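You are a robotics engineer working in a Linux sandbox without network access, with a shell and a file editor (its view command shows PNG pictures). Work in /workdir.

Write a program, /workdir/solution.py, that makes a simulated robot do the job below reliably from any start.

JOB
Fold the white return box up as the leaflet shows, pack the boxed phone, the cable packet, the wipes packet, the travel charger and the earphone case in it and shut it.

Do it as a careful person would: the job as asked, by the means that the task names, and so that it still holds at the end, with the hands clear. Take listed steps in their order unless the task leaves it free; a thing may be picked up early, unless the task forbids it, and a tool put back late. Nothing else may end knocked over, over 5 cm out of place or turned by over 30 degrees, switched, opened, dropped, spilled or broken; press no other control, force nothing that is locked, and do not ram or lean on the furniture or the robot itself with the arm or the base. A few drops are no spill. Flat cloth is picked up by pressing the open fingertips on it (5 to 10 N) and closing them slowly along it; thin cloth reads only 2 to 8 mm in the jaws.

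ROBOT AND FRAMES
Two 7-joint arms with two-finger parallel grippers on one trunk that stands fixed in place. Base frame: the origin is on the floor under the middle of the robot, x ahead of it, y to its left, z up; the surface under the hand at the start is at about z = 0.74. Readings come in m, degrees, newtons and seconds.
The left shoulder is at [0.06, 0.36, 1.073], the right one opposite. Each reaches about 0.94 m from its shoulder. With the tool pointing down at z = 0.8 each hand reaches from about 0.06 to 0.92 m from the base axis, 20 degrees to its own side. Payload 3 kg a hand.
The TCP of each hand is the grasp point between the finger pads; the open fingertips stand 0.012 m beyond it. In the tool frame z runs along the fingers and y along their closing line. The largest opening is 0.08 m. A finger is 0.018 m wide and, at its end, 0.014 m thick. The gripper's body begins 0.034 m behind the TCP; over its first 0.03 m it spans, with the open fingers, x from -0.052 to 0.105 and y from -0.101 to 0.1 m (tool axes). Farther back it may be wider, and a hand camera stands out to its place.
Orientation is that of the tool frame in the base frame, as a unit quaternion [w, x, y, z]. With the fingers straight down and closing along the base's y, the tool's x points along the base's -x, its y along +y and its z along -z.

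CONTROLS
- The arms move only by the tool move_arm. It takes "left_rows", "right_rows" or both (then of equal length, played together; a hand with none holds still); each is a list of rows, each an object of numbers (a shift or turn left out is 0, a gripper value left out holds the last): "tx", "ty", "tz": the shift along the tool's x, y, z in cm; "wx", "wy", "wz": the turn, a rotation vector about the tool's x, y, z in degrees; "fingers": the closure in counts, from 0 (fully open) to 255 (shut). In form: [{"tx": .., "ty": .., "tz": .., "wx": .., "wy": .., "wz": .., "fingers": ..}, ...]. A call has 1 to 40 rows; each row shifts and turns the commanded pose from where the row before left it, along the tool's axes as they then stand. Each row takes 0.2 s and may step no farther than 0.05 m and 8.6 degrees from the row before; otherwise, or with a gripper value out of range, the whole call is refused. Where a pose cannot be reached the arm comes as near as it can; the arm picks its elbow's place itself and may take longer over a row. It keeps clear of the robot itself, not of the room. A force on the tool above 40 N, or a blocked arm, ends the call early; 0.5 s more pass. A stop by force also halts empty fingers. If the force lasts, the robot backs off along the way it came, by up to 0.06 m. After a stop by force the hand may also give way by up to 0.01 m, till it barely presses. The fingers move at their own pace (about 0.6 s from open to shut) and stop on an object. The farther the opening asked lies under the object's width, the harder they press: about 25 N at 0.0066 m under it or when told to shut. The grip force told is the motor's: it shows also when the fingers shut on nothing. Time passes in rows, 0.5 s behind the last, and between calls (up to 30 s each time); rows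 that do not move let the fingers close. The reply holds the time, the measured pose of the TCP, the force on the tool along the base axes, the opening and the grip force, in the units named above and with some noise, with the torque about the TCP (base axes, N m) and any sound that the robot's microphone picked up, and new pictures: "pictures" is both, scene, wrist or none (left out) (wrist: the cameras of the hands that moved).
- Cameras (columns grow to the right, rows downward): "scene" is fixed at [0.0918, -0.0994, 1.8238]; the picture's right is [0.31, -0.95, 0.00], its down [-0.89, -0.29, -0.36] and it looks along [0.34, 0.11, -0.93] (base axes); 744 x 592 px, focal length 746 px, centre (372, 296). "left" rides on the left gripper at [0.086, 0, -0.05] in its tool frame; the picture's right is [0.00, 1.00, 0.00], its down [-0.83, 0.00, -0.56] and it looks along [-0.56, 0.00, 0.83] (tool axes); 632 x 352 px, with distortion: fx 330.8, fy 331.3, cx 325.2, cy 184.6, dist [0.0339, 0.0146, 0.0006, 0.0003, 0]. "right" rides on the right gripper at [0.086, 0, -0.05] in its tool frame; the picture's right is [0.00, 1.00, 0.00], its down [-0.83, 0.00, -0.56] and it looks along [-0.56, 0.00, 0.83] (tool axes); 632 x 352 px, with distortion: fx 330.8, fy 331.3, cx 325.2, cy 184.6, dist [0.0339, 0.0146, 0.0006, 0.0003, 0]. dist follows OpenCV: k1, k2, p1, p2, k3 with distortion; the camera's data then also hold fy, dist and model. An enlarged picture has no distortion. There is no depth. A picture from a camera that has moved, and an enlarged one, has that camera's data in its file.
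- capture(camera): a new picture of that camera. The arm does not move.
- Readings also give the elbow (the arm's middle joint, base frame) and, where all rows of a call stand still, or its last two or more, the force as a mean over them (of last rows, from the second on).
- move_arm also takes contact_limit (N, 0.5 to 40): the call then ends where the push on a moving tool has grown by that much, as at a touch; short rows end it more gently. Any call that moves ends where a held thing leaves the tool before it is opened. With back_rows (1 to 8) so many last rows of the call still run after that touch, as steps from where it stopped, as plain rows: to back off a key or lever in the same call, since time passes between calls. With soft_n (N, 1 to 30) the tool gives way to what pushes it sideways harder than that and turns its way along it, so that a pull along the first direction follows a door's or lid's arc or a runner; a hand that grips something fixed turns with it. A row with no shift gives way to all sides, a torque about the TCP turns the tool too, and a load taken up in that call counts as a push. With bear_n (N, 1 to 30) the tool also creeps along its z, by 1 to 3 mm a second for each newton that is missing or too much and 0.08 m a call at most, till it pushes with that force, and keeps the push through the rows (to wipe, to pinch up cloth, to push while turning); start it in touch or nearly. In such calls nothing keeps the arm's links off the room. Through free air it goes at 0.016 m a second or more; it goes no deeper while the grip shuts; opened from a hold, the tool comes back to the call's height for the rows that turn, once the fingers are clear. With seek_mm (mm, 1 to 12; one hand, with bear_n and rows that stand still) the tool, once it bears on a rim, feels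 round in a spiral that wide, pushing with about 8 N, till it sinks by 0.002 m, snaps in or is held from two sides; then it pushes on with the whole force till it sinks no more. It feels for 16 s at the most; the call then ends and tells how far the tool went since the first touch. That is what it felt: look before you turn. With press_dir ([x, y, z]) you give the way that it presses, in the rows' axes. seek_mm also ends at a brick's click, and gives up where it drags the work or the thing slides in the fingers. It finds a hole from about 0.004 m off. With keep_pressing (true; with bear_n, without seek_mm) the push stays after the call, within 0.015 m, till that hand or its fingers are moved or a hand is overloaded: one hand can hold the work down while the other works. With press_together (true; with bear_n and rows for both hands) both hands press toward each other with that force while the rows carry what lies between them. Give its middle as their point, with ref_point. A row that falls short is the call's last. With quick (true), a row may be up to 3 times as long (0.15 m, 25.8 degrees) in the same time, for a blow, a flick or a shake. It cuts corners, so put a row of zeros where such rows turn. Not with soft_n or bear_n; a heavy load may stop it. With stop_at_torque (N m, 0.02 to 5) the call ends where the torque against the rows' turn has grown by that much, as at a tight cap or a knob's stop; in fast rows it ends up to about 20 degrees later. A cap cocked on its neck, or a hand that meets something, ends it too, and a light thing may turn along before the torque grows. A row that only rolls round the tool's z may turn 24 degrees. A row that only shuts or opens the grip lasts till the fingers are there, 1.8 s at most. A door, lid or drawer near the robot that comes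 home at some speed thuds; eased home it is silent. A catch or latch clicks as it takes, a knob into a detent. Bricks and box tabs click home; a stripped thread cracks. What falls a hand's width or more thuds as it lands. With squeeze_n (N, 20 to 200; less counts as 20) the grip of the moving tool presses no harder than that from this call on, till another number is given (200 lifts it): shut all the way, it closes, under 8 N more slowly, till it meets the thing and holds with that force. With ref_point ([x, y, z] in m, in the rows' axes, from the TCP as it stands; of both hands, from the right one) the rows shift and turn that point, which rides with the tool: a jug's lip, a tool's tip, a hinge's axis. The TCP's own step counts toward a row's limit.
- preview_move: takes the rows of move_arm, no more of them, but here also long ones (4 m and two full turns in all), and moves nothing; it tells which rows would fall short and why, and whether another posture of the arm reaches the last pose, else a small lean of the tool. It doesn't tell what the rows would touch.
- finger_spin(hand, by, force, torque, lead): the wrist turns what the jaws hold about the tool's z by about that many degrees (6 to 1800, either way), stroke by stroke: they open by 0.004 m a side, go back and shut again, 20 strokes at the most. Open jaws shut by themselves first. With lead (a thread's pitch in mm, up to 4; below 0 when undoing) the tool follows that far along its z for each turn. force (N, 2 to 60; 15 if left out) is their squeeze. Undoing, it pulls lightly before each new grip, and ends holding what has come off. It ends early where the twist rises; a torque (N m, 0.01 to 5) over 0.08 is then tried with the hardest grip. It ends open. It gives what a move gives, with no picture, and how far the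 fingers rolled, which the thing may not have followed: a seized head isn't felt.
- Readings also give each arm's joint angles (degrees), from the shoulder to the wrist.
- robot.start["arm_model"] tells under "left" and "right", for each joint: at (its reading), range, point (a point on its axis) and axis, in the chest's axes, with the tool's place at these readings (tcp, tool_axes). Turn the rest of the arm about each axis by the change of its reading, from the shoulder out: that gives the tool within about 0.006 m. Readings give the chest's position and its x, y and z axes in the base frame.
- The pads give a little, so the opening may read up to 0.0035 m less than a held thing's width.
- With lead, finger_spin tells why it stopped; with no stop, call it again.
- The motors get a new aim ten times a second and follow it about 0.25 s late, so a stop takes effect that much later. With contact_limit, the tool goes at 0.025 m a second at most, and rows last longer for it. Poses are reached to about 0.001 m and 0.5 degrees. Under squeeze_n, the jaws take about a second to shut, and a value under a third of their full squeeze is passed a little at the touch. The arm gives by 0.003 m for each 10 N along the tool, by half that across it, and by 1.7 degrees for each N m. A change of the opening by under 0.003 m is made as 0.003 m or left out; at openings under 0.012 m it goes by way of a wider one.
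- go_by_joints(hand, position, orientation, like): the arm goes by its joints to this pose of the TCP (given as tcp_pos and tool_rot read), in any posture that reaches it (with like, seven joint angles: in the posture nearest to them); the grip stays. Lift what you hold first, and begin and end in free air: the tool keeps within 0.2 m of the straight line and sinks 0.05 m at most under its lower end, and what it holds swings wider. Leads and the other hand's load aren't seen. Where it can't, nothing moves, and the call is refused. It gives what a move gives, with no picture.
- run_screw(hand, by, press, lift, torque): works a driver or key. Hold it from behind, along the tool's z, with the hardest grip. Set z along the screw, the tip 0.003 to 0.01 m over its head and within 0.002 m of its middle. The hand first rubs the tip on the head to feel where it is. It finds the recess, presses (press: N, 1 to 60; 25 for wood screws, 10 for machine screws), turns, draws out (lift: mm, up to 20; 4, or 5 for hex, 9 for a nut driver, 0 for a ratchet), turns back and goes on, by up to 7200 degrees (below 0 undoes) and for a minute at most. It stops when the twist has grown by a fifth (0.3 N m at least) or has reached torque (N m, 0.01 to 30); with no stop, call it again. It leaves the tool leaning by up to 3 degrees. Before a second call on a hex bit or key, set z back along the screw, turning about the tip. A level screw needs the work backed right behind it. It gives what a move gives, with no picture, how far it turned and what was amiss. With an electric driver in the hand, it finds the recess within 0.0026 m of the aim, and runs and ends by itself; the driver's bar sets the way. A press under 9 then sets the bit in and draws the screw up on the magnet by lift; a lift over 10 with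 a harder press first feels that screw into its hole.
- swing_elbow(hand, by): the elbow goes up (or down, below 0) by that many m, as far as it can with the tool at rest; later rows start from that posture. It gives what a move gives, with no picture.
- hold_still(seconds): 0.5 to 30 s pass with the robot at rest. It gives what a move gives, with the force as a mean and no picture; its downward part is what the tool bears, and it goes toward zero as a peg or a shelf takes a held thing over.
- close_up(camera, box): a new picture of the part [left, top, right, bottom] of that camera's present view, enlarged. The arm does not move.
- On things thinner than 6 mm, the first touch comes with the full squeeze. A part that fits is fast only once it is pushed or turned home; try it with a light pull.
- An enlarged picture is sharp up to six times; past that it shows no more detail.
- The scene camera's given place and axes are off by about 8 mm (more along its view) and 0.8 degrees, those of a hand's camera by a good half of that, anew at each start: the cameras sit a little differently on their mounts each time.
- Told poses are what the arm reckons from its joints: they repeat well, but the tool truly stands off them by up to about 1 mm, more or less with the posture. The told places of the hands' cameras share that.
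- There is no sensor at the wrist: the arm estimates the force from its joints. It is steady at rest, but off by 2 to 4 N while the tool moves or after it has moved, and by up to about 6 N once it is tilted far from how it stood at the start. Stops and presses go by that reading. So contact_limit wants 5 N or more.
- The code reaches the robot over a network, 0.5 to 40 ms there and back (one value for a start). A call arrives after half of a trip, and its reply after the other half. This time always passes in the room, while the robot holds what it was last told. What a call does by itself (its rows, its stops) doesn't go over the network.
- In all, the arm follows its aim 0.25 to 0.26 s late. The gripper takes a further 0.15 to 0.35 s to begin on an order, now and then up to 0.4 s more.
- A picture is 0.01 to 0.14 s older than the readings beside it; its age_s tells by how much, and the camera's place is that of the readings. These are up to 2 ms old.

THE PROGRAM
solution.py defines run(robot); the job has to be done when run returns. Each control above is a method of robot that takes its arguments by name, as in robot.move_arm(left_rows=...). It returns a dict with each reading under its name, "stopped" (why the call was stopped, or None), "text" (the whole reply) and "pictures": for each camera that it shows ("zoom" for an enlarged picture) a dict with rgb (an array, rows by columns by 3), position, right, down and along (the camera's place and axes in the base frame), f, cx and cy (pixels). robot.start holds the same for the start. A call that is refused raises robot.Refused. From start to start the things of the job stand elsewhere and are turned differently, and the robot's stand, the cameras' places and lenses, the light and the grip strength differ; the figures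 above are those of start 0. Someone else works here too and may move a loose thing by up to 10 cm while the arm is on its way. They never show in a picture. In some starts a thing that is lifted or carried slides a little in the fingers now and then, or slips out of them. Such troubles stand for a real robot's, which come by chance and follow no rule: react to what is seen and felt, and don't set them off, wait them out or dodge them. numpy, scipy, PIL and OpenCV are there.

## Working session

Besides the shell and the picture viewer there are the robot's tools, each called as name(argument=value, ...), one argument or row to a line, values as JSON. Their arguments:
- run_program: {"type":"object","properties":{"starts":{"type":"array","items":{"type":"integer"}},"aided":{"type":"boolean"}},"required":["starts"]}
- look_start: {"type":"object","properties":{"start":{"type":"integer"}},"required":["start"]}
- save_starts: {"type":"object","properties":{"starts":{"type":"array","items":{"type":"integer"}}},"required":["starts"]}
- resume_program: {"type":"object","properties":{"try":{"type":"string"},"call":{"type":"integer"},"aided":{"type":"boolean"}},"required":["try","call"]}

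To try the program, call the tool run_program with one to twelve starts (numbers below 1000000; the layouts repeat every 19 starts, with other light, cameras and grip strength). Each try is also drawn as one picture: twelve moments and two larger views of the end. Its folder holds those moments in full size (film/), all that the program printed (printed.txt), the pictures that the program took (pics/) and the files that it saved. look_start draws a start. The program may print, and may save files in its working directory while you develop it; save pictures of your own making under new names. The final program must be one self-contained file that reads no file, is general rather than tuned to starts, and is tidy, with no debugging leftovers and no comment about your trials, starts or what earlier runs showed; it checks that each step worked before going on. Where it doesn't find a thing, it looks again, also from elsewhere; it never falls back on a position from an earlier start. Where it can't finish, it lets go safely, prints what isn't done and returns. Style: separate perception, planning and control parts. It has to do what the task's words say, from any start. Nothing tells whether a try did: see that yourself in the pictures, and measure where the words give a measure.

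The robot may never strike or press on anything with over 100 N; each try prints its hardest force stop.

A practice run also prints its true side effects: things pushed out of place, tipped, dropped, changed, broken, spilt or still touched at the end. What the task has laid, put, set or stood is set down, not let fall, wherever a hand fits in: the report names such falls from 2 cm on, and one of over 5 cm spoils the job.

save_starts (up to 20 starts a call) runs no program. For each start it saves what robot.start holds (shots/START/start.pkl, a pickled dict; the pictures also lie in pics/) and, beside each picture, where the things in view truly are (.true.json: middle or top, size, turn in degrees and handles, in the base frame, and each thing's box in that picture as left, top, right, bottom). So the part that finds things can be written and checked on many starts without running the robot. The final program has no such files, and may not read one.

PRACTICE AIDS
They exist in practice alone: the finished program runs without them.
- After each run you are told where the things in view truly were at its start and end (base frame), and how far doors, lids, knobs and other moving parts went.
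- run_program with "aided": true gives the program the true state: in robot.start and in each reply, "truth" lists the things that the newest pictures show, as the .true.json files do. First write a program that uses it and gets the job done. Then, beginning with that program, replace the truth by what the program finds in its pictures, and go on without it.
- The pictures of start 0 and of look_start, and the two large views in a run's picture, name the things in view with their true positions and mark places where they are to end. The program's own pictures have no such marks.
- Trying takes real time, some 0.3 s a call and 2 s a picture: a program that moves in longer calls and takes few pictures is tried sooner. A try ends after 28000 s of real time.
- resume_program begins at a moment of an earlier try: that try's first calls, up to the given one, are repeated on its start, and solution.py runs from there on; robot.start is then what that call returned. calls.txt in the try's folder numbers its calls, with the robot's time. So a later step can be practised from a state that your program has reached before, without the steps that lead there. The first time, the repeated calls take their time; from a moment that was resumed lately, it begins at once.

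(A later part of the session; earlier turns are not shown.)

run_program(
  starts=[190,191,192,193,194,195,196,197,198,199,200,201],
)

```text
start 190: the program ran to its end; ended at 1041 s after 635 calls; force stops 1, the hardest at 40 N; side effects: none; picture: runs/074_start190/film.png
truly, at the start (base frame, m): white return box middle [0.462, 0.033, 0.741], turned 163.0 degrees; boxed phone middle [0.413, 0.399, 0.748], turned 134.0 degrees; white return box inside top [0.461, 0.031, 0.743], turned 163.0 degrees; cable packet middle [0.342, 0.261, 0.75], turned 105.0 degrees; wipes packet middle [0.598, -0.187, 0.749], turned 23.0 degrees; travel charger middle [0.551, -0.36, 0.751], turned -103.0 degrees; earphone case middle [0.347, -0.419, 0.751], turned 111.0 degrees; leaflet middle [0.757, 0.051, 0.873], turned -90.0 degrees; white return box left front ear middle [0.615, 0.099, 0.741], turned to -0.0 degrees (shut 90.0, open 0.0); white return box inner wall middle [0.51, 0.193, 0.741], turned to -0.0 degrees (shut 90.0, open 0.0); white return box wall top middle [0.501, 0.165, 0.741], turned to -0.0 degrees (shut 90.0, open 0.0); white return box front wall middle [0.493, 0.137, 0.741], turned to -0.0 degrees (shut 90.0, open 0.0); white return box left side middle [0.585, -0.004, 0.741], turned to 0.0 degrees (shut 90.0, open 0.0); white return box left lid wing middle [0.513, -0.206, 0.741], turned to 0.0 degrees (shut 90.0, open 0.0); white return box left back ear middle [0.554, -0.107, 0.741], turned to 0.0 degrees (shut 90.0, open 0.0); white return box right front ear middle [0.37, 0.172, 0.741], turned to -0.0 degrees (shut 90.0, open 0.0)
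truly, at the end (base frame, m): white return box inside top [0.466, 0.032, 0.743], turned 178.0 degrees; white return box wall top middle [0.468, 0.112, 0.795], turned to 87.7 degrees (shut 90.0, open 0.0); white return box front wall middle [0.469, 0.116, 0.768], turned to 89.5 degrees (shut 90.0, open 0.0); white return box inner wall middle [0.468, 0.108, 0.769], turned to 91.5 degrees (shut 90.0, open 0.0); white return box lid flap middle [0.468, 0.105, 0.767], turned to 87.2 degrees (shut 90.0, open 0.0)
truly, parts that move: white return box left front ear turns from 90 (shut) to 0 (open) degrees: -0 at the start, -27.8 to 154.8 on the way, 89.6 at the end; white return box inner wall turns from 90 (shut) to 0 (open) degrees: -0 at the start, -0 to 121.1 on the way, 91.5 at the end; white return box wall top turns from 90 (shut) to 0 (open) degrees: -0 at the start, -1 to 88.3 on the way, 87.7 at the end; white return box front wall turns from 90 (shut) to 0 (open) degrees: -0 at the start, -0 to 90.7 on the way, 89.5 at the end; white return box left side turns from 90 (shut) to 0 (open) degrees: 0 at the start, 0 to 148.3 on the way, 90 at the end; white return box left lid wing turns from 90 (shut) to 0 (open) degrees: 0 at the start, 0 to 150.1 on the way, 88.1 at the end; white return box left back ear turns from 90 (shut) to 0 (open) degrees: 0 at the start, -28 to 155.5 on the way, 90.9 at the end; white return box right front ear turns from 90 (shut) to 0 (open) degrees: -0 at the start, -19.4 to 154.6 on the way, 89.6 at the end
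Trouble making room: the left hand stopped: stopped in row 1 (left hand): the force on the tool changed by as much as was asked; the commanded pose now lies on the row's line, as far along as the tool got.
Trouble folding the side: the left hand stopped: stopped in row 12 (right hand): the force on the tool passed its limit at 40 N (the readings are from after the stop); the commanded pose is now the measured one.
The box is folded, packed and shut.

start 191: the program ran to its end; ended at 954 s after 623 calls; force stops 1, the hardest at 40 N; side effects: none; picture: runs/074_start191/film.png
truly, at the start (base frame, m): white return box middle [0.534, -0.162, 0.741], turned -173.0 degrees; boxed phone middle [0.616, 0.263, 0.748], turned 107.0 degrees; white return box inside top [0.534, -0.164, 0.743], turned -173.0 degrees; cable packet middle [0.659, 0.112, 0.75], turned -147.0 degrees; wipes packet middle [0.782, -0.472, 0.749], turned 80.0 degrees; travel charger middle [0.514, -0.587, 0.751], turned 74.0 degrees; earphone case middle [0.856, -0.411, 0.751], turned 65.0 degrees; white return box left front ear middle [0.649, -0.04, 0.741], turned to -0.0 degrees (shut 90.0, open 0.0); white return box right lid wing middle [0.443, -0.389, 0.741], turned to 0.0 degrees (shut 90.0, open 0.0); white return box right back ear middle [0.42, -0.284, 0.741], turned to 0.0 degrees (shut 90.0, open 0.0); white return box inner wall middle [0.514, 0.004, 0.741], turned to -0.0 degrees (shut 90.0, open 0.0); white return box wall top middle [0.518, -0.025, 0.741], turned to -0.0 degrees (shut 90.0, open 0.0); white return box front wall middle [0.521, -0.055, 0.741], turned to -0.0 degrees (shut 90.0, open 0.0); white return box left side middle [0.661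, -0.147, 0.741], turned to 0.0 degrees (shut 90.0, open 0.0); white return box lid middle [0.559, -0.372, 0.741], turned to 0.0 degrees (shut 90.0, open 0.0); white return box back wall middle [0.547, -0.27, 0.741], turned to -0.0 degrees (shut 90.0, open 0.0)
truly, at the end (base frame, m): white return box middle [0.569, 0.037, 0.741], turned -179.0 degrees; white return box wall top middle [0.568, 0.116, 0.795], turned to 86.4 degrees (shut 90.0, open 0.0)
truly, parts that move: white return box left front ear turns from 90 (shut) to 0 (open) degrees: -0 at the start, -26.4 to 154.9 on the way, 89.6 at the end; white return box right lid wing turns from 90 (shut) to 0 (open) degrees: 0 at the start, 0 to 150.5 on the way, 88.3 at the end; white return box right back ear turns from 90 (shut) to 0 (open) degrees: 0 at the start, -45.5 to 155.1 on the way, 90.3 at the end; white return box inner wall turns from 90 (shut) to 0 (open) degrees: -0 at the start, -0 to 121.2 on the way, 92.8 at the end; white return box wall top turns from 90 (shut) to 0 (open) degrees: -0 at the start, -0.4 to 86.8 on the way, 86.4 at the end; white return box front wall turns from 90 (shut) to 0 (open) degrees: -0 at the start, -0 to 90.7 on the way, 89.5 at the end; white return box left side turns from 90 (shut) to 0 (open) degrees: 0 at the start, 0 to 147.5 on the way, 89.6 at the end; white return box lid turns from 90 (shut) to 0 (open) degrees: 0 at the start, -0.1 to 94.1 on the way, 94.1 at the end
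Trouble folding the side: the left hand stopped: stopped in row 8 (right hand): the force on the tool passed its limit at 40 N (the readings are from after the stop); the commanded pose is now the measured one.
The box is folded, packed and shut.

start 192: the program ran to its end; ended at 912 s after 587 calls; force stops 1, the hardest at 40 N; side effects: none; picture: runs/074_start192/film.png
truly, at the start (base frame, m): white return box middle [0.573, -0.007, 0.741], turned 4.0 degrees; boxed phone middle [0.816, 0.343, 0.748], turned -33.0 degrees; white return box inside top [0.572, -0.005, 0.743], turned 4.0 degrees; cable packet middle [0.504, 0.4, 0.75], turned 13.0 degrees; wipes packet middle [0.612, -0.268, 0.749], turned -14.0 degrees; travel charger middle [0.509, -0.461, 0.751], turned 161.0 degrees; earphone case middle [0.779, -0.36, 0.751], turned -122.0 degrees; white return box left back ear middle [0.437, 0.092, 0.741], turned to 0.0 degrees (shut 90.0, open 0.0); white return box back wall middle [0.565, 0.101, 0.741], turned to -0.0 degrees (shut 90.0, open 0.0); white return box left lid wing middle [0.44, 0.199, 0.741], turned to 0.0 degrees (shut 90.0, open 0.0); white return box lid middle [0.557, 0.204, 0.741], turned to 0.0 degrees (shut 90.0, open 0.0); white return box left side middle [0.445, -0.016, 0.741], turned to 0.0 degrees (shut 90.0, open 0.0); white return box lid flap middle [0.55, 0.302, 0.741], turned to 0.0 degrees (shut 90.0, open 0.0); white return box right lid wing middle [0.674, 0.216, 0.741], turned to 0.0 degrees (shut 90.0, open 0.0); white return box inner wall middle [0.585, -0.174, 0.741], turned to -0.0 degrees (shut 90.0, open 0.0); white return box right back ear middle [0.693, 0.11, 0.741], turned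 to 0.0 degrees (shut 90.0, open 0.0)
truly, at the end (base frame, m): white return box middle [0.58, -0.039, 0.741], turned 1.0 degrees; boxed phone middle [0.558, 0.005, 0.751], turned 1.0 degrees; white return box inside top [0.58, -0.037, 0.743], turned 1.0 degrees; cable packet middle [0.63, -0.063, 0.753], turned 1.0 degrees; wipes packet middle [0.56, -0.072, 0.752], turned 91.0 degrees; travel charger middle [0.652, -0.015, 0.754], turned -89.0 degrees; earphone case middle [0.512, -0.055, 0.754], turned -89.0 degrees; white return box wall top middle [0.582, -0.117, 0.795], turned to 86.3 degrees (shut 90.0, open 0.0)
truly, parts that move: white return box left back ear turns from 90 (shut) to 0 (open) degrees: 0 at the start, -41.3 to 153.8 on the way, 89.6 at the end; white return box back wall turns from 90 (shut) to 0 (open) degrees: -0 at the start, -1.9 to 90.5 on the way, 90 at the end; white return box left lid wing turns from 90 (shut) to 0 (open) degrees: 0 at the start, 0 to 149.4 on the way, 88 at the end; white return box lid turns from 90 (shut) to 0 (open) degrees: 0 at the start, -0.1 to 92 on the way, 92 at the end; white return box left side turns from 90 (shut) to 0 (open) degrees: 0 at the start, 0 to 151.7 on the way, 89.5 at the end; white return box lid flap turns from 90 (shut) to 0 (open) degrees: 0 at the start, 0 to 102.9 on the way, 88.2 at the end; white return box right lid wing turns from 90 (shut) to 0 (open) degrees: 0 at the start, 0 to 147.6 on the way, 88 at the end; white return box inner wall turns from 90 (shut) to 0 (open) degrees: -0 at the start, -0 to 121.3 on the way, 92.9 at the end
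Trouble folding the side: the right hand stopped: stopped in row 14 (left hand): the force on the tool passed its limit at 40 N (the readings are from after the stop); the commanded pose is now the measured one.
Trouble packing the travel charger: the right hand stopped: stopped in row 8 (right hand): the held thing left the tool; the commanded pose is now the measured one.
The box is folded, packed and shut.

start 193: the program ran to its end; ended at 1068 s after 693 calls; force stops 3, the hardest at 40 N; side effects: none; picture: runs/074_start193/film.png
truly, at the start (base frame, m): white return box middle [0.659, 0.028, 0.741], turned -175.0 degrees; boxed phone middle [0.47, 0.34, 0.748], turned 66.0 degrees; white return box inside top [0.659, 0.027, 0.743], turned -175.0 degrees; cable packet middle [0.443, 0.12, 0.75], turned 137.0 degrees; wipes packet middle [0.667, -0.501, 0.749], turned 50.0 degrees; travel charger middle [0.496, -0.298, 0.751], turned -125.0 degrees; earphone case middle [0.484, -0.466, 0.751], turned -98.0 degrees; white return box lid flap middle [0.684, -0.28, 0.741], turned to 0.0 degrees (shut 90.0, open 0.0); white return box right lid wing middle [0.559, -0.195, 0.741], turned to 0.0 degrees (shut 90.0, open 0.0); white return box lid middle [0.676, -0.182, 0.741], turned to 0.0 degrees (shut 90.0, open 0.0); white return box right front ear middle [0.522, 0.125, 0.741], turned to -0.0 degrees (shut 90.0, open 0.0); white return box wall top middle [0.647, 0.166, 0.741], turned to -0.0 degrees (shut 90.0, open 0.0); white return box inner wall middle [0.645, 0.195, 0.741], turned to -0.0 degrees (shut 90.0, open 0.0); white return box front wall middle [0.65, 0.136, 0.741], turned to -0.0 degrees (shut 90.0, open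 0.0); white return box right side middle [0.531, 0.018, 0.741], turned to 0.0 degrees (shut 90.0, open 0.0); white return box left lid wing middle [0.794, -0.176, 0.741], turned to 0.0 degrees (shut 90.0, open 0.0)
truly, at the end (base frame, m): white return box wall top middle [0.587, 0.111, 0.795], turned to 85.7 degrees (shut 90.0, open 0.0)
truly, parts that move: white return box lid flap turns from 90 (shut) to 0 (open) degrees: 0 at the start, 0 to 103.1 on the way, 87.5 at the end; white return box right lid wing turns from 90 (shut) to 0 (open) degrees: 0 at the start, 0 to 150.2 on the way, 88.2 at the end; white return box lid turns from 90 (shut) to 0 (open) degrees: 0 at the start, -0.1 to 92.7 on the way, 92.7 at the end; white return box right front ear turns from 90 (shut) to 0 (open) degrees: -0 at the start, -15.9 to 156.4 on the way, 89.6 at the end; white return box wall top turns from 90 (shut) to 0 (open) degrees: -0 at the start, -0 to 86.8 on the way, 85.7 at the end; white return box inner wall turns from 90 (shut) to 0 (open) degrees: -0 at the start, -0 to 123.1 on the way, 93.5 at the end; white return box front wall turns from 90 (shut) to 0 (open) degrees: -0 at the start, -0 to 90.8 on the way, 89.5 at the end; white return box right side turns from 90 (shut) to 0 (open) degrees: 0 at the start, 0 to 151.3 on the way, 89.5 at the end
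Trouble folding the side: the left hand stopped: stopped in row 14 (right hand): the force on the tool passed its limit at 40 N (the readings are from after the stop); the commanded pose is now the measured one.
Trouble folding the side: the left hand stopped: stopped in row 6 (right hand): the force on the tool passed its limit at 40 N (the readings are from after the stop); the commanded pose is now the measured one.
Trouble folding the side: the left hand stopped: stopped in row 13 (right hand): the force on the tool passed its limit at 40 N (the readings are from after the stop); the commanded pose is now the measured one.
The box is folded, packed and shut.

start 194: the program ran to its end; ended at 974 s after 643 calls; force stops 0; side effects: none; picture: runs/074_start194/film.png
truly, at the start (base frame, m): white return box middle [0.526, -0.009, 0.741], turned -171.0 degrees; boxed phone middle [0.472, 0.268, 0.748], turned -12.0 degrees; white return box inside top [0.527, -0.011, 0.743], turned -171.0 degrees; cable packet middle [0.668, 0.226, 0.75], turned 157.0 degrees; wipes packet middle [0.788, -0.262, 0.749], turned 125.0 degrees; travel charger middle [0.615, -0.471, 0.751], turned 108.0 degrees; earphone case middle [0.416, -0.361, 0.751], turned 107.0 degrees; white return box lid flap middle [0.572, -0.316, 0.741], turned to 0.0 degrees (shut 90.0, open 0.0); white return box lid middle [0.558, -0.218, 0.741], turned to 0.0 degrees (shut 90.0, open 0.0); white return box inner wall middle [0.501, 0.156, 0.741], turned to -0.0 degrees (shut 90.0, open 0.0); white return box right lid wing middle [0.442, -0.239, 0.741], turned to 0.0 degrees (shut 90.0, open 0.0); white return box wall top middle [0.506, 0.127, 0.741], turned to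 -0.0 degrees (shut 90.0, open 0.0); white return box front wall middle [0.51, 0.098, 0.741], turned to -0.0 degrees (shut 90.0, open 0.0); white return box left front ear middle [0.637, 0.116, 0.741], turned to -0.0 degrees (shut 90.0, open 0.0); white return box left lid wing middle [0.674, -0.204, 0.741], turned to 0.0 degrees (shut 90.0, open 0.0); white return box back wall middle [0.542, -0.116, 0.741], turned to -0.0 degrees (shut 90.0, open 0.0)
truly, at the end (base frame, m): white return box wall top middle [0.506, 0.116, 0.795], turned to 86.6 degrees (shut 90.0, open 0.0); white return box front wall middle [0.506, 0.12, 0.768], turned to 89.5 degrees (shut 90.0, open 0.0); white return box inner wall middle [0.505, 0.113, 0.769], turned to 92.6 degrees (shut 90.0, open 0.0)
truly, parts that move: white return box lid flap turns from 90 (shut) to 0 (open) degrees: 0 at the start, 0 to 104.3 on the way, 87.6 at the end; white return box lid turns from 90 (shut) to 0 (open) degrees: 0 at the start, -0.1 to 92.5 on the way, 92.5 at the end; white return box inner wall turns from 90 (shut) to 0 (open) degrees: -0 at the start, -0 to 123.8 on the way, 92.6 at the end; white return box right lid wing turns from 90 (shut) to 0 (open) degrees: 0 at the start, 0 to 149.6 on the way, 88.1 at the end; white return box wall top turns from 90 (shut) to 0 (open) degrees: -0 at the start, -0 to 87.1 on the way, 86.6 at the end; white return box front wall turns from 90 (shut) to 0 (open) degrees: -0 at the start, -0 to 90.8 on the way, 89.5 at the end; white return box left front ear turns from 90 (shut) to 0 (open) degrees: -0 at the start, -28 to 153.4 on the way, 89.6 at the end; white return box left lid wing turns from 90 (shut) to 0 (open) degrees: 0 at the start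, 0 to 149.2 on the way, 88.1 at the end
Trouble packing the travel charger: the right hand stopped: stopped in row 11 (right hand): the held thing left the tool; the commanded pose is now the measured one.
The box is folded, packed and shut.

start 195: the program ran to its end; ended at 881 s after 578 calls; force stops 0; side effects: none; picture: runs/074_start195/film.png
truly, at the start (base frame, m): white return box middle [0.607, -0.047, 0.741], turned 20.0 degrees; boxed phone middle [0.537, 0.422, 0.748], turned 122.0 degrees; white return box inside top [0.606, -0.045, 0.743], turned 20.0 degrees; cable packet middle [0.886, 0.354, 0.75], turned -106.0 degrees; wipes packet middle [0.795, -0.247, 0.749], turned 48.0 degrees; travel charger middle [0.667, -0.439, 0.751], turned -106.0 degrees; earphone case middle [0.67, -0.363, 0.751], turned -140.0 degrees; white return box lid middle [0.534, 0.152, 0.741], turned to -0.0 degrees (shut 90.0, open 0.0); white return box left front ear middle [0.523, -0.192, 0.741], turned to -0.0 degrees (shut 90.0, open 0.0); white return box lid flap middle [0.501, 0.244, 0.741], turned to 0.0 degrees (shut 90.0, open 0.0); white return box left lid wing middle [0.423, 0.114, 0.741], turned to 0.0 degrees (shut 90.0, open 0.0); white return box back wall middle [0.57, 0.055, 0.741], turned to -0.0 degrees (shut 90.0, open 0.0); white return box right lid wing middle [0.643, 0.195, 0.741], turned to 0.0 degrees (shut 90.0, open 0.0); white return box left side middle [0.486, -0.091, 0.741], turned to 0.0 degrees (shut 90.0, open 0.0); white return box left back ear middle [0.45, 0.01, 0.741], turned to 0.0 degrees (shut 90.0, open 0.0); white return box right back ear middle [0.69, 0.098, 0.741], turned to 0.0 degrees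 (shut 90.0, open 0.0)
truly, at the end (base frame, m): white return box middle [0.612, -0.043, 0.741], turned 0.0 degrees; boxed phone middle [0.592, 0.002, 0.751], turned 0.0 degrees; white return box inside top [0.612, -0.041, 0.743], turned 0.0 degrees; cable packet middle [0.662, -0.067, 0.753], turned -180.0 degrees; wipes packet middle [0.593, -0.079, 0.752], turned 90.0 degrees; travel charger middle [0.685, -0.022, 0.754], turned -90.0 degrees; earphone case middle [0.544, -0.06, 0.754], turned -90.0 degrees; white return box wall top middle [0.612, -0.121, 0.795], turned to 85.3 degrees (shut 90.0, open 0.0)
truly, parts that move: white return box lid turns from 90 (shut) to 0 (open) degrees: -0 at the start, -0.1 to 94.3 on the way, 94.3 at the end; white return box left front ear turns from 90 (shut) to 0 (open) degrees: -0 at the start, -18.2 to 154.1 on the way, 89.6 at the end; white return box lid flap turns from 90 (shut) to 0 (open) degrees: 0 at the start, 0 to 105.9 on the way, 85.5 at the end; white return box left lid wing turns from 90 (shut) to 0 (open) degrees: 0 at the start, 0 to 150.6 on the way, 88.5 at the end; white return box back wall turns from 90 (shut) to 0 (open) degrees: -0 at the start, -1.1 to 90.5 on the way, 88.1 at the end; white return box right lid wing turns from 90 (shut) to 0 (open) degrees: 0 at the start, 0 to 145.2 on the way, 88.1 at the end; white return box left side turns from 90 (shut) to 0 (open) degrees: 0 at the start, 0 to 152.7 on the way, 91.1 at the end; white return box left back ear turns from 90 (shut) to 0 (open) degrees: 0 at the start, -44.7 to 155.9 on the way, 91.3 at the end
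The box is folded, packed and shut.

start 196: the program ran to its end; ended at 894 s after 581 calls; force stops 0; side effects: none; picture: runs/074_start196/film.png
truly, at the start (base frame, m): white return box middle [0.575, -0.014, 0.741], turned -168.0 degrees; boxed phone middle [0.653, 0.319, 0.748], turned -126.0 degrees; white return box inside top [0.575, -0.016, 0.743], turned -168.0 degrees; cable packet middle [0.48, 0.412, 0.75], turned -96.0 degrees; wipes packet middle [0.649, -0.449, 0.749], turned 53.0 degrees; travel charger middle [0.478, -0.405, 0.751], turned -48.0 degrees; earphone case middle [0.782, -0.454, 0.751], turned 167.0 degrees; white return box right lid wing middle [0.506, -0.249, 0.741], turned to 0.0 degrees (shut 90.0, open 0.0); white return box right back ear middle [0.473, -0.146, 0.741], turned to 0.0 degrees (shut 90.0, open 0.0); white return box inner wall middle [0.539, 0.15, 0.741], turned to -0.0 degrees (shut 90.0, open 0.0); white return box wall top middle [0.546, 0.121, 0.741], turned to -0.0 degrees (shut 90.0, open 0.0); white return box lid middle [0.62, -0.22, 0.741], turned to 0.0 degrees (shut 90.0, open 0.0); white return box front wall middle [0.552, 0.092, 0.741], turned to -0.0 degrees (shut 90.0, open 0.0); white return box lid flap middle [0.641, -0.317, 0.741], turned to 0.0 degrees (shut 90.0, open 0.0); white return box right front ear middle [0.427, 0.064, 0.741], turned to -0.0 degrees (shut 90.0, open 0.0); white return box back wall middle [0.598, -0.12, 0.741], turned to -0.0 degrees (shut 90.0, open 0.0)
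truly, at the end (base frame, m): white return box wall top middle [0.577, 0.114, 0.795], turned to 85.5 degrees (shut 90.0, open 0.0)
truly, parts that move: white return box right lid wing turns from 90 (shut) to 0 (open) degrees: 0 at the start, 0 to 150.4 on the way, 88.3 at the end; white return box right back ear turns from 90 (shut) to 0 (open) degrees: 0 at the start, -46.1 to 154.6 on the way, 89.5 at the end; white return box inner wall turns from 90 (shut) to 0 (open) degrees: -0 at the start, -0 to 124.2 on the way, 93.7 at the end; white return box wall top turns from 90 (shut) to 0 (open) degrees: -0 at the start, -0 to 87 on the way, 85.5 at the end; white return box lid turns from 90 (shut) to 0 (open) degrees: 0 at the start, -0.1 to 93.4 on the way, 93.4 at the end; white return box front wall turns from 90 (shut) to 0 (open) degrees: -0 at the start, -0.1 to 91 on the way, 89.5 at the end; white return box lid flap turns from 90 (shut) to 0 (open) degrees: 0 at the start, 0 to 103.4 on the way, 86.5 at the end; white return box right front ear turns from 90 (shut) to 0 (open) degrees: -0 at the start, -45.8 to 153.6 on the way, 89.6 at the end
The box is folded, packed and shut.

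start 197: the program ran to its end; ended at 945 s after 613 calls; force stops 3, the hardest at 40 N; side effects: none; picture: runs/074_start197/film.png
truly, at the start (base frame, m): white return box middle [0.617, -0.097, 0.741], turned 163.0 degrees; boxed phone middle [0.515, 0.273, 0.748], turned -48.0 degrees; white return box inside top [0.617, -0.099, 0.743], turned 163.0 degrees; cable packet middle [0.71, 0.261, 0.75], turned 173.0 degrees; wipes packet middle [0.556, -0.524, 0.749], turned 81.0 degrees; travel charger middle [0.454, -0.46, 0.751], turned 85.0 degrees; earphone case middle [0.453, -0.599, 0.751], turned -152.0 degrees; white return box right front ear middle [0.526, 0.043, 0.741], turned to -0.0 degrees (shut 90.0, open 0.0); white return box right side middle [0.494, -0.06, 0.741], turned to 0.0 degrees (shut 90.0, open 0.0); white return box front wall middle [0.649, 0.006, 0.741], turned to -0.0 degrees (shut 90.0, open 0.0); white return box wall top middle [0.657, 0.035, 0.741], turned to -0.0 degrees (shut 90.0, open 0.0); white return box inner wall middle [0.666, 0.063, 0.741], turned to -0.0 degrees (shut 90.0, open 0.0); white return box lid flap middle [0.527, -0.393, 0.741], turned to 0.0 degrees (shut 90.0, open 0.0); white return box right back ear middle [0.463, -0.163, 0.741], turned to 0.0 degrees (shut 90.0, open 0.0); white return box lid middle [0.555, -0.299, 0.741], turned to 0.0 degrees (shut 90.0, open 0.0); white return box right lid wing middle [0.442, -0.268, 0.741], turned to 0.0 degrees (shut 90.0, open 0.0)
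truly, at the end (base frame, m): white return box wall top middle [0.581, 0.114, 0.795], turned to 86.6 degrees (shut 90.0, open 0.0)
truly, parts that move: white return box right front ear turns from 90 (shut) to 0 (open) degrees: -0 at the start, -41 to 154.3 on the way, 89.6 at the end; white return box right side turns from 90 (shut) to 0 (open) degrees: 0 at the start, 0 to 151.8 on the way, 89.6 at the end; white return box front wall turns from 90 (shut) to 0 (open) degrees: -0 at the start, -0 to 91.2 on the way, 89.5 at the end; white return box wall top turns from 90 (shut) to 0 (open) degrees: -0 at the start, -0 to 87.3 on the way, 86.6 at the end; white return box inner wall turns from 90 (shut) to 0 (open) degrees: -0 at the start, -0 to 124.7 on the way, 92.7 at the end; white return box lid flap turns from 90 (shut) to 0 (open) degrees: 0 at the start, 0 to 103.6 on the way, 86.6 at the end; white return box right back ear turns from 90 (shut) to 0 (open) degrees: 0 at the start, -41.4 to 152.9 on the way, 89.6 at the end; white return box lid turns from 90 (shut) to 0 (open) degrees: 0 at the start, -0.1 to 93.4 on the way, 93.4 at the end
Trouble folding the side: the left hand stopped: stopped in row 12 (left hand): the force on the tool passed its limit at 40 N (the readings are from after the stop); the commanded pose is now the measured one.
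Trouble folding the side: the left hand stopped: stopped in row 12 (right hand): the force on the tool passed its limit at 40 N (the readings are from after the stop); the commanded pose is now the measured one.
Trouble packing the wipes packet: the right hand stopped: stopped in row 21 (right hand): the held thing left the tool; the commanded pose is now the measured one.
The box is folded, packed and shut.

start 198: the program ran to its end; ended at 996 s after 642 calls; force stops 2, the hardest at 40 N; side effects: none; picture: runs/074_start198/film.png
truly, at the start (base frame, m): white return box middle [0.502, -0.014, 0.741], turned 177.0 degrees; boxed phone middle [0.452, 0.429, 0.748], turned -30.0 degrees; white return box inside top [0.502, -0.015, 0.743], turned 177.0 degrees; cable packet middle [0.37, 0.25, 0.75], turned -161.0 degrees; wipes packet middle [0.507, -0.411, 0.749], turned -101.0 degrees; travel charger middle [0.595, -0.47, 0.751], turned -32.0 degrees; earphone case middle [0.358, -0.402, 0.751], turned -89.0 degrees; white return box left front ear middle [0.636, 0.086, 0.741], turned to -0.0 degrees (shut 90.0, open 0.0); white return box wall top middle [0.51, 0.124, 0.741], turned to -0.0 degrees (shut 90.0, open 0.0); white return box front wall middle [0.509, 0.095, 0.741], turned to -0.0 degrees (shut 90.0, open 0.0); white return box inner wall middle [0.512, 0.154, 0.741], turned to -0.0 degrees (shut 90.0, open 0.0); white return box left side middle [0.63, -0.021, 0.741], turned to 0.0 degrees (shut 90.0, open 0.0); white return box lid flap middle [0.484, -0.323, 0.741], turned to 0.0 degrees (shut 90.0, open 0.0); white return box lid middle [0.49, -0.224, 0.741], turned to 0.0 degrees (shut 90.0, open 0.0);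 white return box left lid wing middle [0.607, -0.235, 0.741], turned to 0.0 degrees (shut 90.0, open 0.0); white return box right front ear middle [0.381, 0.101, 0.741], turned to -0.0 degrees (shut 90.0, open 0.0)
truly, at the end (base frame, m): white return box wall top middle [0.539, 0.115, 0.795], turned to 87.1 degrees (shut 90.0, open 0.0); white return box front wall middle [0.539, 0.118, 0.768], turned to 89.5 degrees (shut 90.0, open 0.0); white return box inner wall middle [0.538, 0.111, 0.769], turned to 92.1 degrees (shut 90.0, open 0.0)
truly, parts that move: white return box left front ear turns from 90 (shut) to 0 (open) degrees: -0 at the start, -27.8 to 153.6 on the way, 89.6 at the end; white return box wall top turns from 90 (shut) to 0 (open) degrees: -0 at the start, -0 to 87.8 on the way, 87.1 at the end; white return box front wall turns from 90 (shut) to 0 (open) degrees: -0 at the start, -0 to 90.6 on the way, 89.5 at the end; white return box inner wall turns from 90 (shut) to 0 (open) degrees: -0 at the start, -0 to 122 on the way, 92.1 at the end; white return box left side turns from 90 (shut) to 0 (open) degrees: 0 at the start, 0 to 148.3 on the way, 90.3 at the end; white return box lid flap turns from 90 (shut) to 0 (open) degrees: 0 at the start, 0 to 102.5 on the way, 85.4 at the end; white return box lid turns from 90 (shut) to 0 (open) degrees: 0 at the start, -0.1 to 94.4 on the way, 94.4 at the end; white return box left lid wing turns from 90 (shut) to 0 (open) degrees: 0 at the start, 0 to 150.7 on the way, 88.5 at the end
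Trouble folding the side: the left hand stopped: stopped in row 6 (right hand): the force on the tool passed its limit at 40 N (the readings are from after the stop); the commanded pose is now the measured one.
Trouble folding the side: the left hand stopped: stopped in row 7 (right hand): the force on the tool passed its limit at 40 N (the readings are from after the stop); the commanded pose is now the measured one.
The box is folded, packed and shut.

start 199: the program ran to its end; ended at 938 s after 581 calls; force stops 0; side effects: none; picture: runs/074_start199/film.png
truly, at the start (base frame, m): white return box middle [0.499, -0.012, 0.741], turned -157.0 degrees; boxed phone middle [0.463, 0.325, 0.748], turned 149.0 degrees; white return box inside top [0.5, -0.013, 0.743], turned -157.0 degrees; cable packet middle [0.72, 0.128, 0.75], turned 174.0 degrees; wipes packet middle [0.487, -0.516, 0.749], turned 110.0 degrees; travel charger middle [0.363, -0.34, 0.751], turned 20.0 degrees; earphone case middle [0.656, -0.532, 0.751], turned 131.0 degrees; white return box front wall middle [0.457, 0.088, 0.741], turned to -0.0 degrees (shut 90.0, open 0.0); white return box wall top middle [0.446, 0.115, 0.741], turned to -0.0 degrees (shut 90.0, open 0.0); white return box inner wall middle [0.434, 0.143, 0.741], turned to -0.0 degrees (shut 90.0, open 0.0); white return box left front ear middle [0.576, 0.137, 0.741], turned to -0.0 degrees (shut 90.0, open 0.0); white return box left side middle [0.617, 0.038, 0.741], turned to 0.0 degrees (shut 90.0, open 0.0); white return box right front ear middle [0.34, 0.038, 0.741], turned to -0.0 degrees (shut 90.0, open 0.0); white return box right side middle [0.381, -0.062, 0.741], turned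 to 0.0 degrees (shut 90.0, open 0.0); white return box right lid wing middle [0.474, -0.255, 0.741], turned to 0.0 degrees (shut 90.0, open 0.0); white return box back wall middle [0.541, -0.112, 0.741], turned to -0.0 degrees (shut 90.0, open 0.0)
truly, at the end (base frame, m): white return box wall top middle [0.515, 0.116, 0.795], turned to 86.0 degrees (shut 90.0, open 0.0); white return box front wall middle [0.515, 0.119, 0.768], turned to 89.5 degrees (shut 90.0, open 0.0); white return box inner wall middle [0.515, 0.112, 0.769], turned to 93.2 degrees (shut 90.0, open 0.0); white return box lid flap middle [0.515, 0.107, 0.766], turned to 85.6 degrees (shut 90.0, open 0.0)
truly, parts that move: white return box front wall turns from 90 (shut) to 0 (open) degrees: -0 at the start, -0 to 90.6 on the way, 89.5 at the end; white return box wall top turns from 90 (shut) to 0 (open) degrees: -0 at the start, -0.1 to 87 on the way, 86 at the end; white return box inner wall turns from 90 (shut) to 0 (open) degrees: -0 at the start, -0 to 123.7 on the way, 93.2 at the end; white return box left front ear turns from 90 (shut) to 0 (open) degrees: -0 at the start, -26.4 to 156.2 on the way, 89.6 at the end; white return box left side turns from 90 (shut) to 0 (open) degrees: 0 at the start, 0 to 147.4 on the way, 90.5 at the end; white return box right front ear turns from 90 (shut) to 0 (open) degrees: -0 at the start, -19.7 to 157 on the way, 89.6 at the end; white return box right side turns from 90 (shut) to 0 (open) degrees: 0 at the start, 0 to 153.3 on the way, 89.6 at the end; white return box right lid wing turns from 90 (shut) to 0 (open) degrees: 0 at the start, 0 to 150 on the way, 88.1 at the end
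The box is folded, packed and shut.

start 200: the program ran to its end; ended at 941 s after 605 calls; force stops 1, the hardest at 40 N; side effects: none; picture: runs/074_start200/film.png
truly, at the start (base frame, m): white return box middle [0.554, 0.002, 0.741], turned 167.0 degrees; boxed phone middle [0.466, 0.348, 0.748], turned -63.0 degrees; white return box inside top [0.553, 0.0, 0.743], turned 167.0 degrees; cable packet middle [0.722, 0.277, 0.75], turned -42.0 degrees; wipes packet middle [0.713, -0.371, 0.749], turned -65.0 degrees; travel charger middle [0.76, -0.106, 0.751], turned 34.0 degrees; earphone case middle [0.553, -0.421, 0.751], turned 22.0 degrees; white return box inner wall middle [0.592, 0.165, 0.741], turned to -0.0 degrees (shut 90.0, open 0.0); white return box wall top middle [0.586, 0.136, 0.741], turned to -0.0 degrees (shut 90.0, open 0.0); white return box front wall middle [0.579, 0.107, 0.741], turned to -0.0 degrees (shut 90.0, open 0.0); white return box lid middle [0.505, -0.204, 0.741], turned to -0.0 degrees (shut 90.0, open 0.0); white return box left front ear middle [0.703, 0.077, 0.741], turned to -0.0 degrees (shut 90.0, open 0.0); white return box back wall middle [0.529, -0.104, 0.741], turned to -0.0 degrees (shut 90.0, open 0.0); white return box lid flap middle [0.482, -0.3, 0.741], turned to 0.0 degrees (shut 90.0, open 0.0); white return box right front ear middle [0.454, 0.136, 0.741], turned to -0.0 degrees (shut 90.0, open 0.0); white return box left lid wing middle [0.619, -0.234, 0.741], turned to 0.0 degrees (shut 90.0, open 0.0)
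truly, at the end (base frame, m): white return box wall top middle [0.582, 0.116, 0.795], turned to 86.2 degrees (shut 90.0, open 0.0)
truly, parts that move: white return box inner wall turns from 90 (shut) to 0 (open) degrees: -0 at the start, -0 to 120.8 on the way, 93.1 at the end; white return box wall top turns from 90 (shut) to 0 (open) degrees: -0 at the start, -0 to 87 on the way, 86.2 at the end; white return box front wall turns from 90 (shut) to 0 (open) degrees: -0 at the start, -0 to 91.1 on the way, 89.5 at the end; white return box lid turns from 90 (shut) to 0 (open) degrees: -0 at the start, -0.1 to 94.3 on the way, 94.3 at the end; white return box left front ear turns from 90 (shut) to 0 (open) degrees: -0 at the start, -25.7 to 155.5 on the way, 89.6 at the end; white return box back wall turns from 90 (shut) to 0 (open) degrees: -0 at the start, -0.7 to 90.5 on the way, 87.8 at the end; white return box lid flap turns from 90 (shut) to 0 (open) degrees: 0 at the start, 0 to 103.9 on the way, 85.5 at the end; white return box right front ear turns from 90 (shut) to 0 (open) degrees: -0 at the start, -18.2 to 153.5 on the way, 89.6 at the end
Trouble folding the side: the left hand stopped: stopped in row 6 (right hand): the force on the tool passed its limit at 40 N (the readings are from after the stop); the commanded pose is now the measured one.
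Trouble packing the boxed phone: the left hand stopped: stopped in row 1 (left hand): the force on the tool changed by as much as was asked; the commanded pose now lies on the row's line, as far along as the tool got.
The box is folded, packed and shut.

start 201: the program ran to its end; ended at 946 s after 618 calls; force stops 2, the hardest at 40 N; side effects: none; picture: runs/074_start201/film.png
truly, at the start (base frame, m): white return box middle [0.616, -0.077, 0.741], turned -176.0 degrees; boxed phone middle [0.53, 0.256, 0.748], turned 130.0 degrees; white return box inside top [0.616, -0.079, 0.743], turned -176.0 degrees; cable packet middle [0.654, 0.289, 0.75], turned -129.0 degrees; wipes packet middle [0.818, -0.408, 0.749], turned 137.0 degrees; travel charger middle [0.734, -0.466, 0.751], turned 2.0 degrees; earphone case middle [0.632, -0.5, 0.751], turned -98.0 degrees; white return box right lid wing middle [0.515, -0.3, 0.741], turned to 0.0 degrees (shut 90.0, open 0.0); white return box lid middle [0.632, -0.288, 0.741], turned to 0.0 degrees (shut 90.0, open 0.0); white return box right back ear middle [0.496, -0.194, 0.741], turned to 0.0 degrees (shut 90.0, open 0.0); white return box lid flap middle [0.639, -0.386, 0.741], turned to 0.0 degrees (shut 90.0, open 0.0); white return box right front ear middle [0.48, 0.02, 0.741], turned to -0.0 degrees (shut 90.0, open 0.0); white return box back wall middle [0.624, -0.185, 0.741], turned to -0.0 degrees (shut 90.0, open 0.0); white return box right side middle [0.488, -0.087, 0.741], turned to 0.0 degrees (shut 90.0, open 0.0); white return box left lid wing middle [0.749, -0.282, 0.741], turned to 0.0 degrees (shut 90.0, open 0.0); white return box wall top middle [0.605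, 0.061, 0.741], turned to -0.0 degrees (shut 90.0, open 0.0)
truly, at the end (base frame, m): white return box wall top middle [0.617, 0.114, 0.795], turned to 86.2 degrees (shut 90.0, open 0.0)
truly, parts that move: white return box right lid wing turns from 90 (shut) to 0 (open) degrees: 0 at the start, 0 to 148.3 on the way, 88.1 at the end; white return box lid turns from 90 (shut) to 0 (open) degrees: 0 at the start, -0.2 to 93.6 on the way, 93.6 at the end; white return box right back ear turns from 90 (shut) to 0 (open) degrees: 0 at the start, -43.3 to 154.8 on the way, 89.5 at the end; white return box lid flap turns from 90 (shut) to 0 (open) degrees: 0 at the start, 0 to 104 on the way, 86.4 at the end; white return box right front ear turns from 90 (shut) to 0 (open) degrees: -0 at the start, -17.6 to 153.7 on the way, 89.6 at the end; white return box back wall turns from 90 (shut) to 0 (open) degrees: -0 at the start, -1 to 90.5 on the way, 88.9 at the end; white return box right side turns from 90 (shut) to 0 (open) degrees: 0 at the start, 0 to 152.3 on the way, 89.6 at the end; white return box left lid wing turns from 90 (shut) to 0 (open) degrees: 0 at the start, 0 to 148.3 on the way, 88.1 at the end
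Trouble folding the side: the left hand stopped: stopped in row 6 (right hand): the force on the tool passed its limit at 40 N (the readings are from after the stop); the commanded pose is now the measured one.
Trouble folding the side: the left hand stopped: stopped in row 7 (right hand): the force on the tool passed its limit at 40 N (the readings are from after the stop); the commanded pose is now the measured one.
The box is folded, packed and shut.
```

```bash
cd /workdir; cmp solution.py dev/final_v2.py && echo same; ls runs | tail -20; ls runs/074_start192
```

```text
same
071_start49
071_start51
071_start53
071_start54
071_start55
071_start56
072_start49
073_start38
074_start190
074_start191
074_start192
074_start193
074_start194
074_start195
074_start196
074_start197
074_start198
074_start199
074_start200
074_start201
calls.txt
film
film.png
pics
printed.txt
solution.py
```

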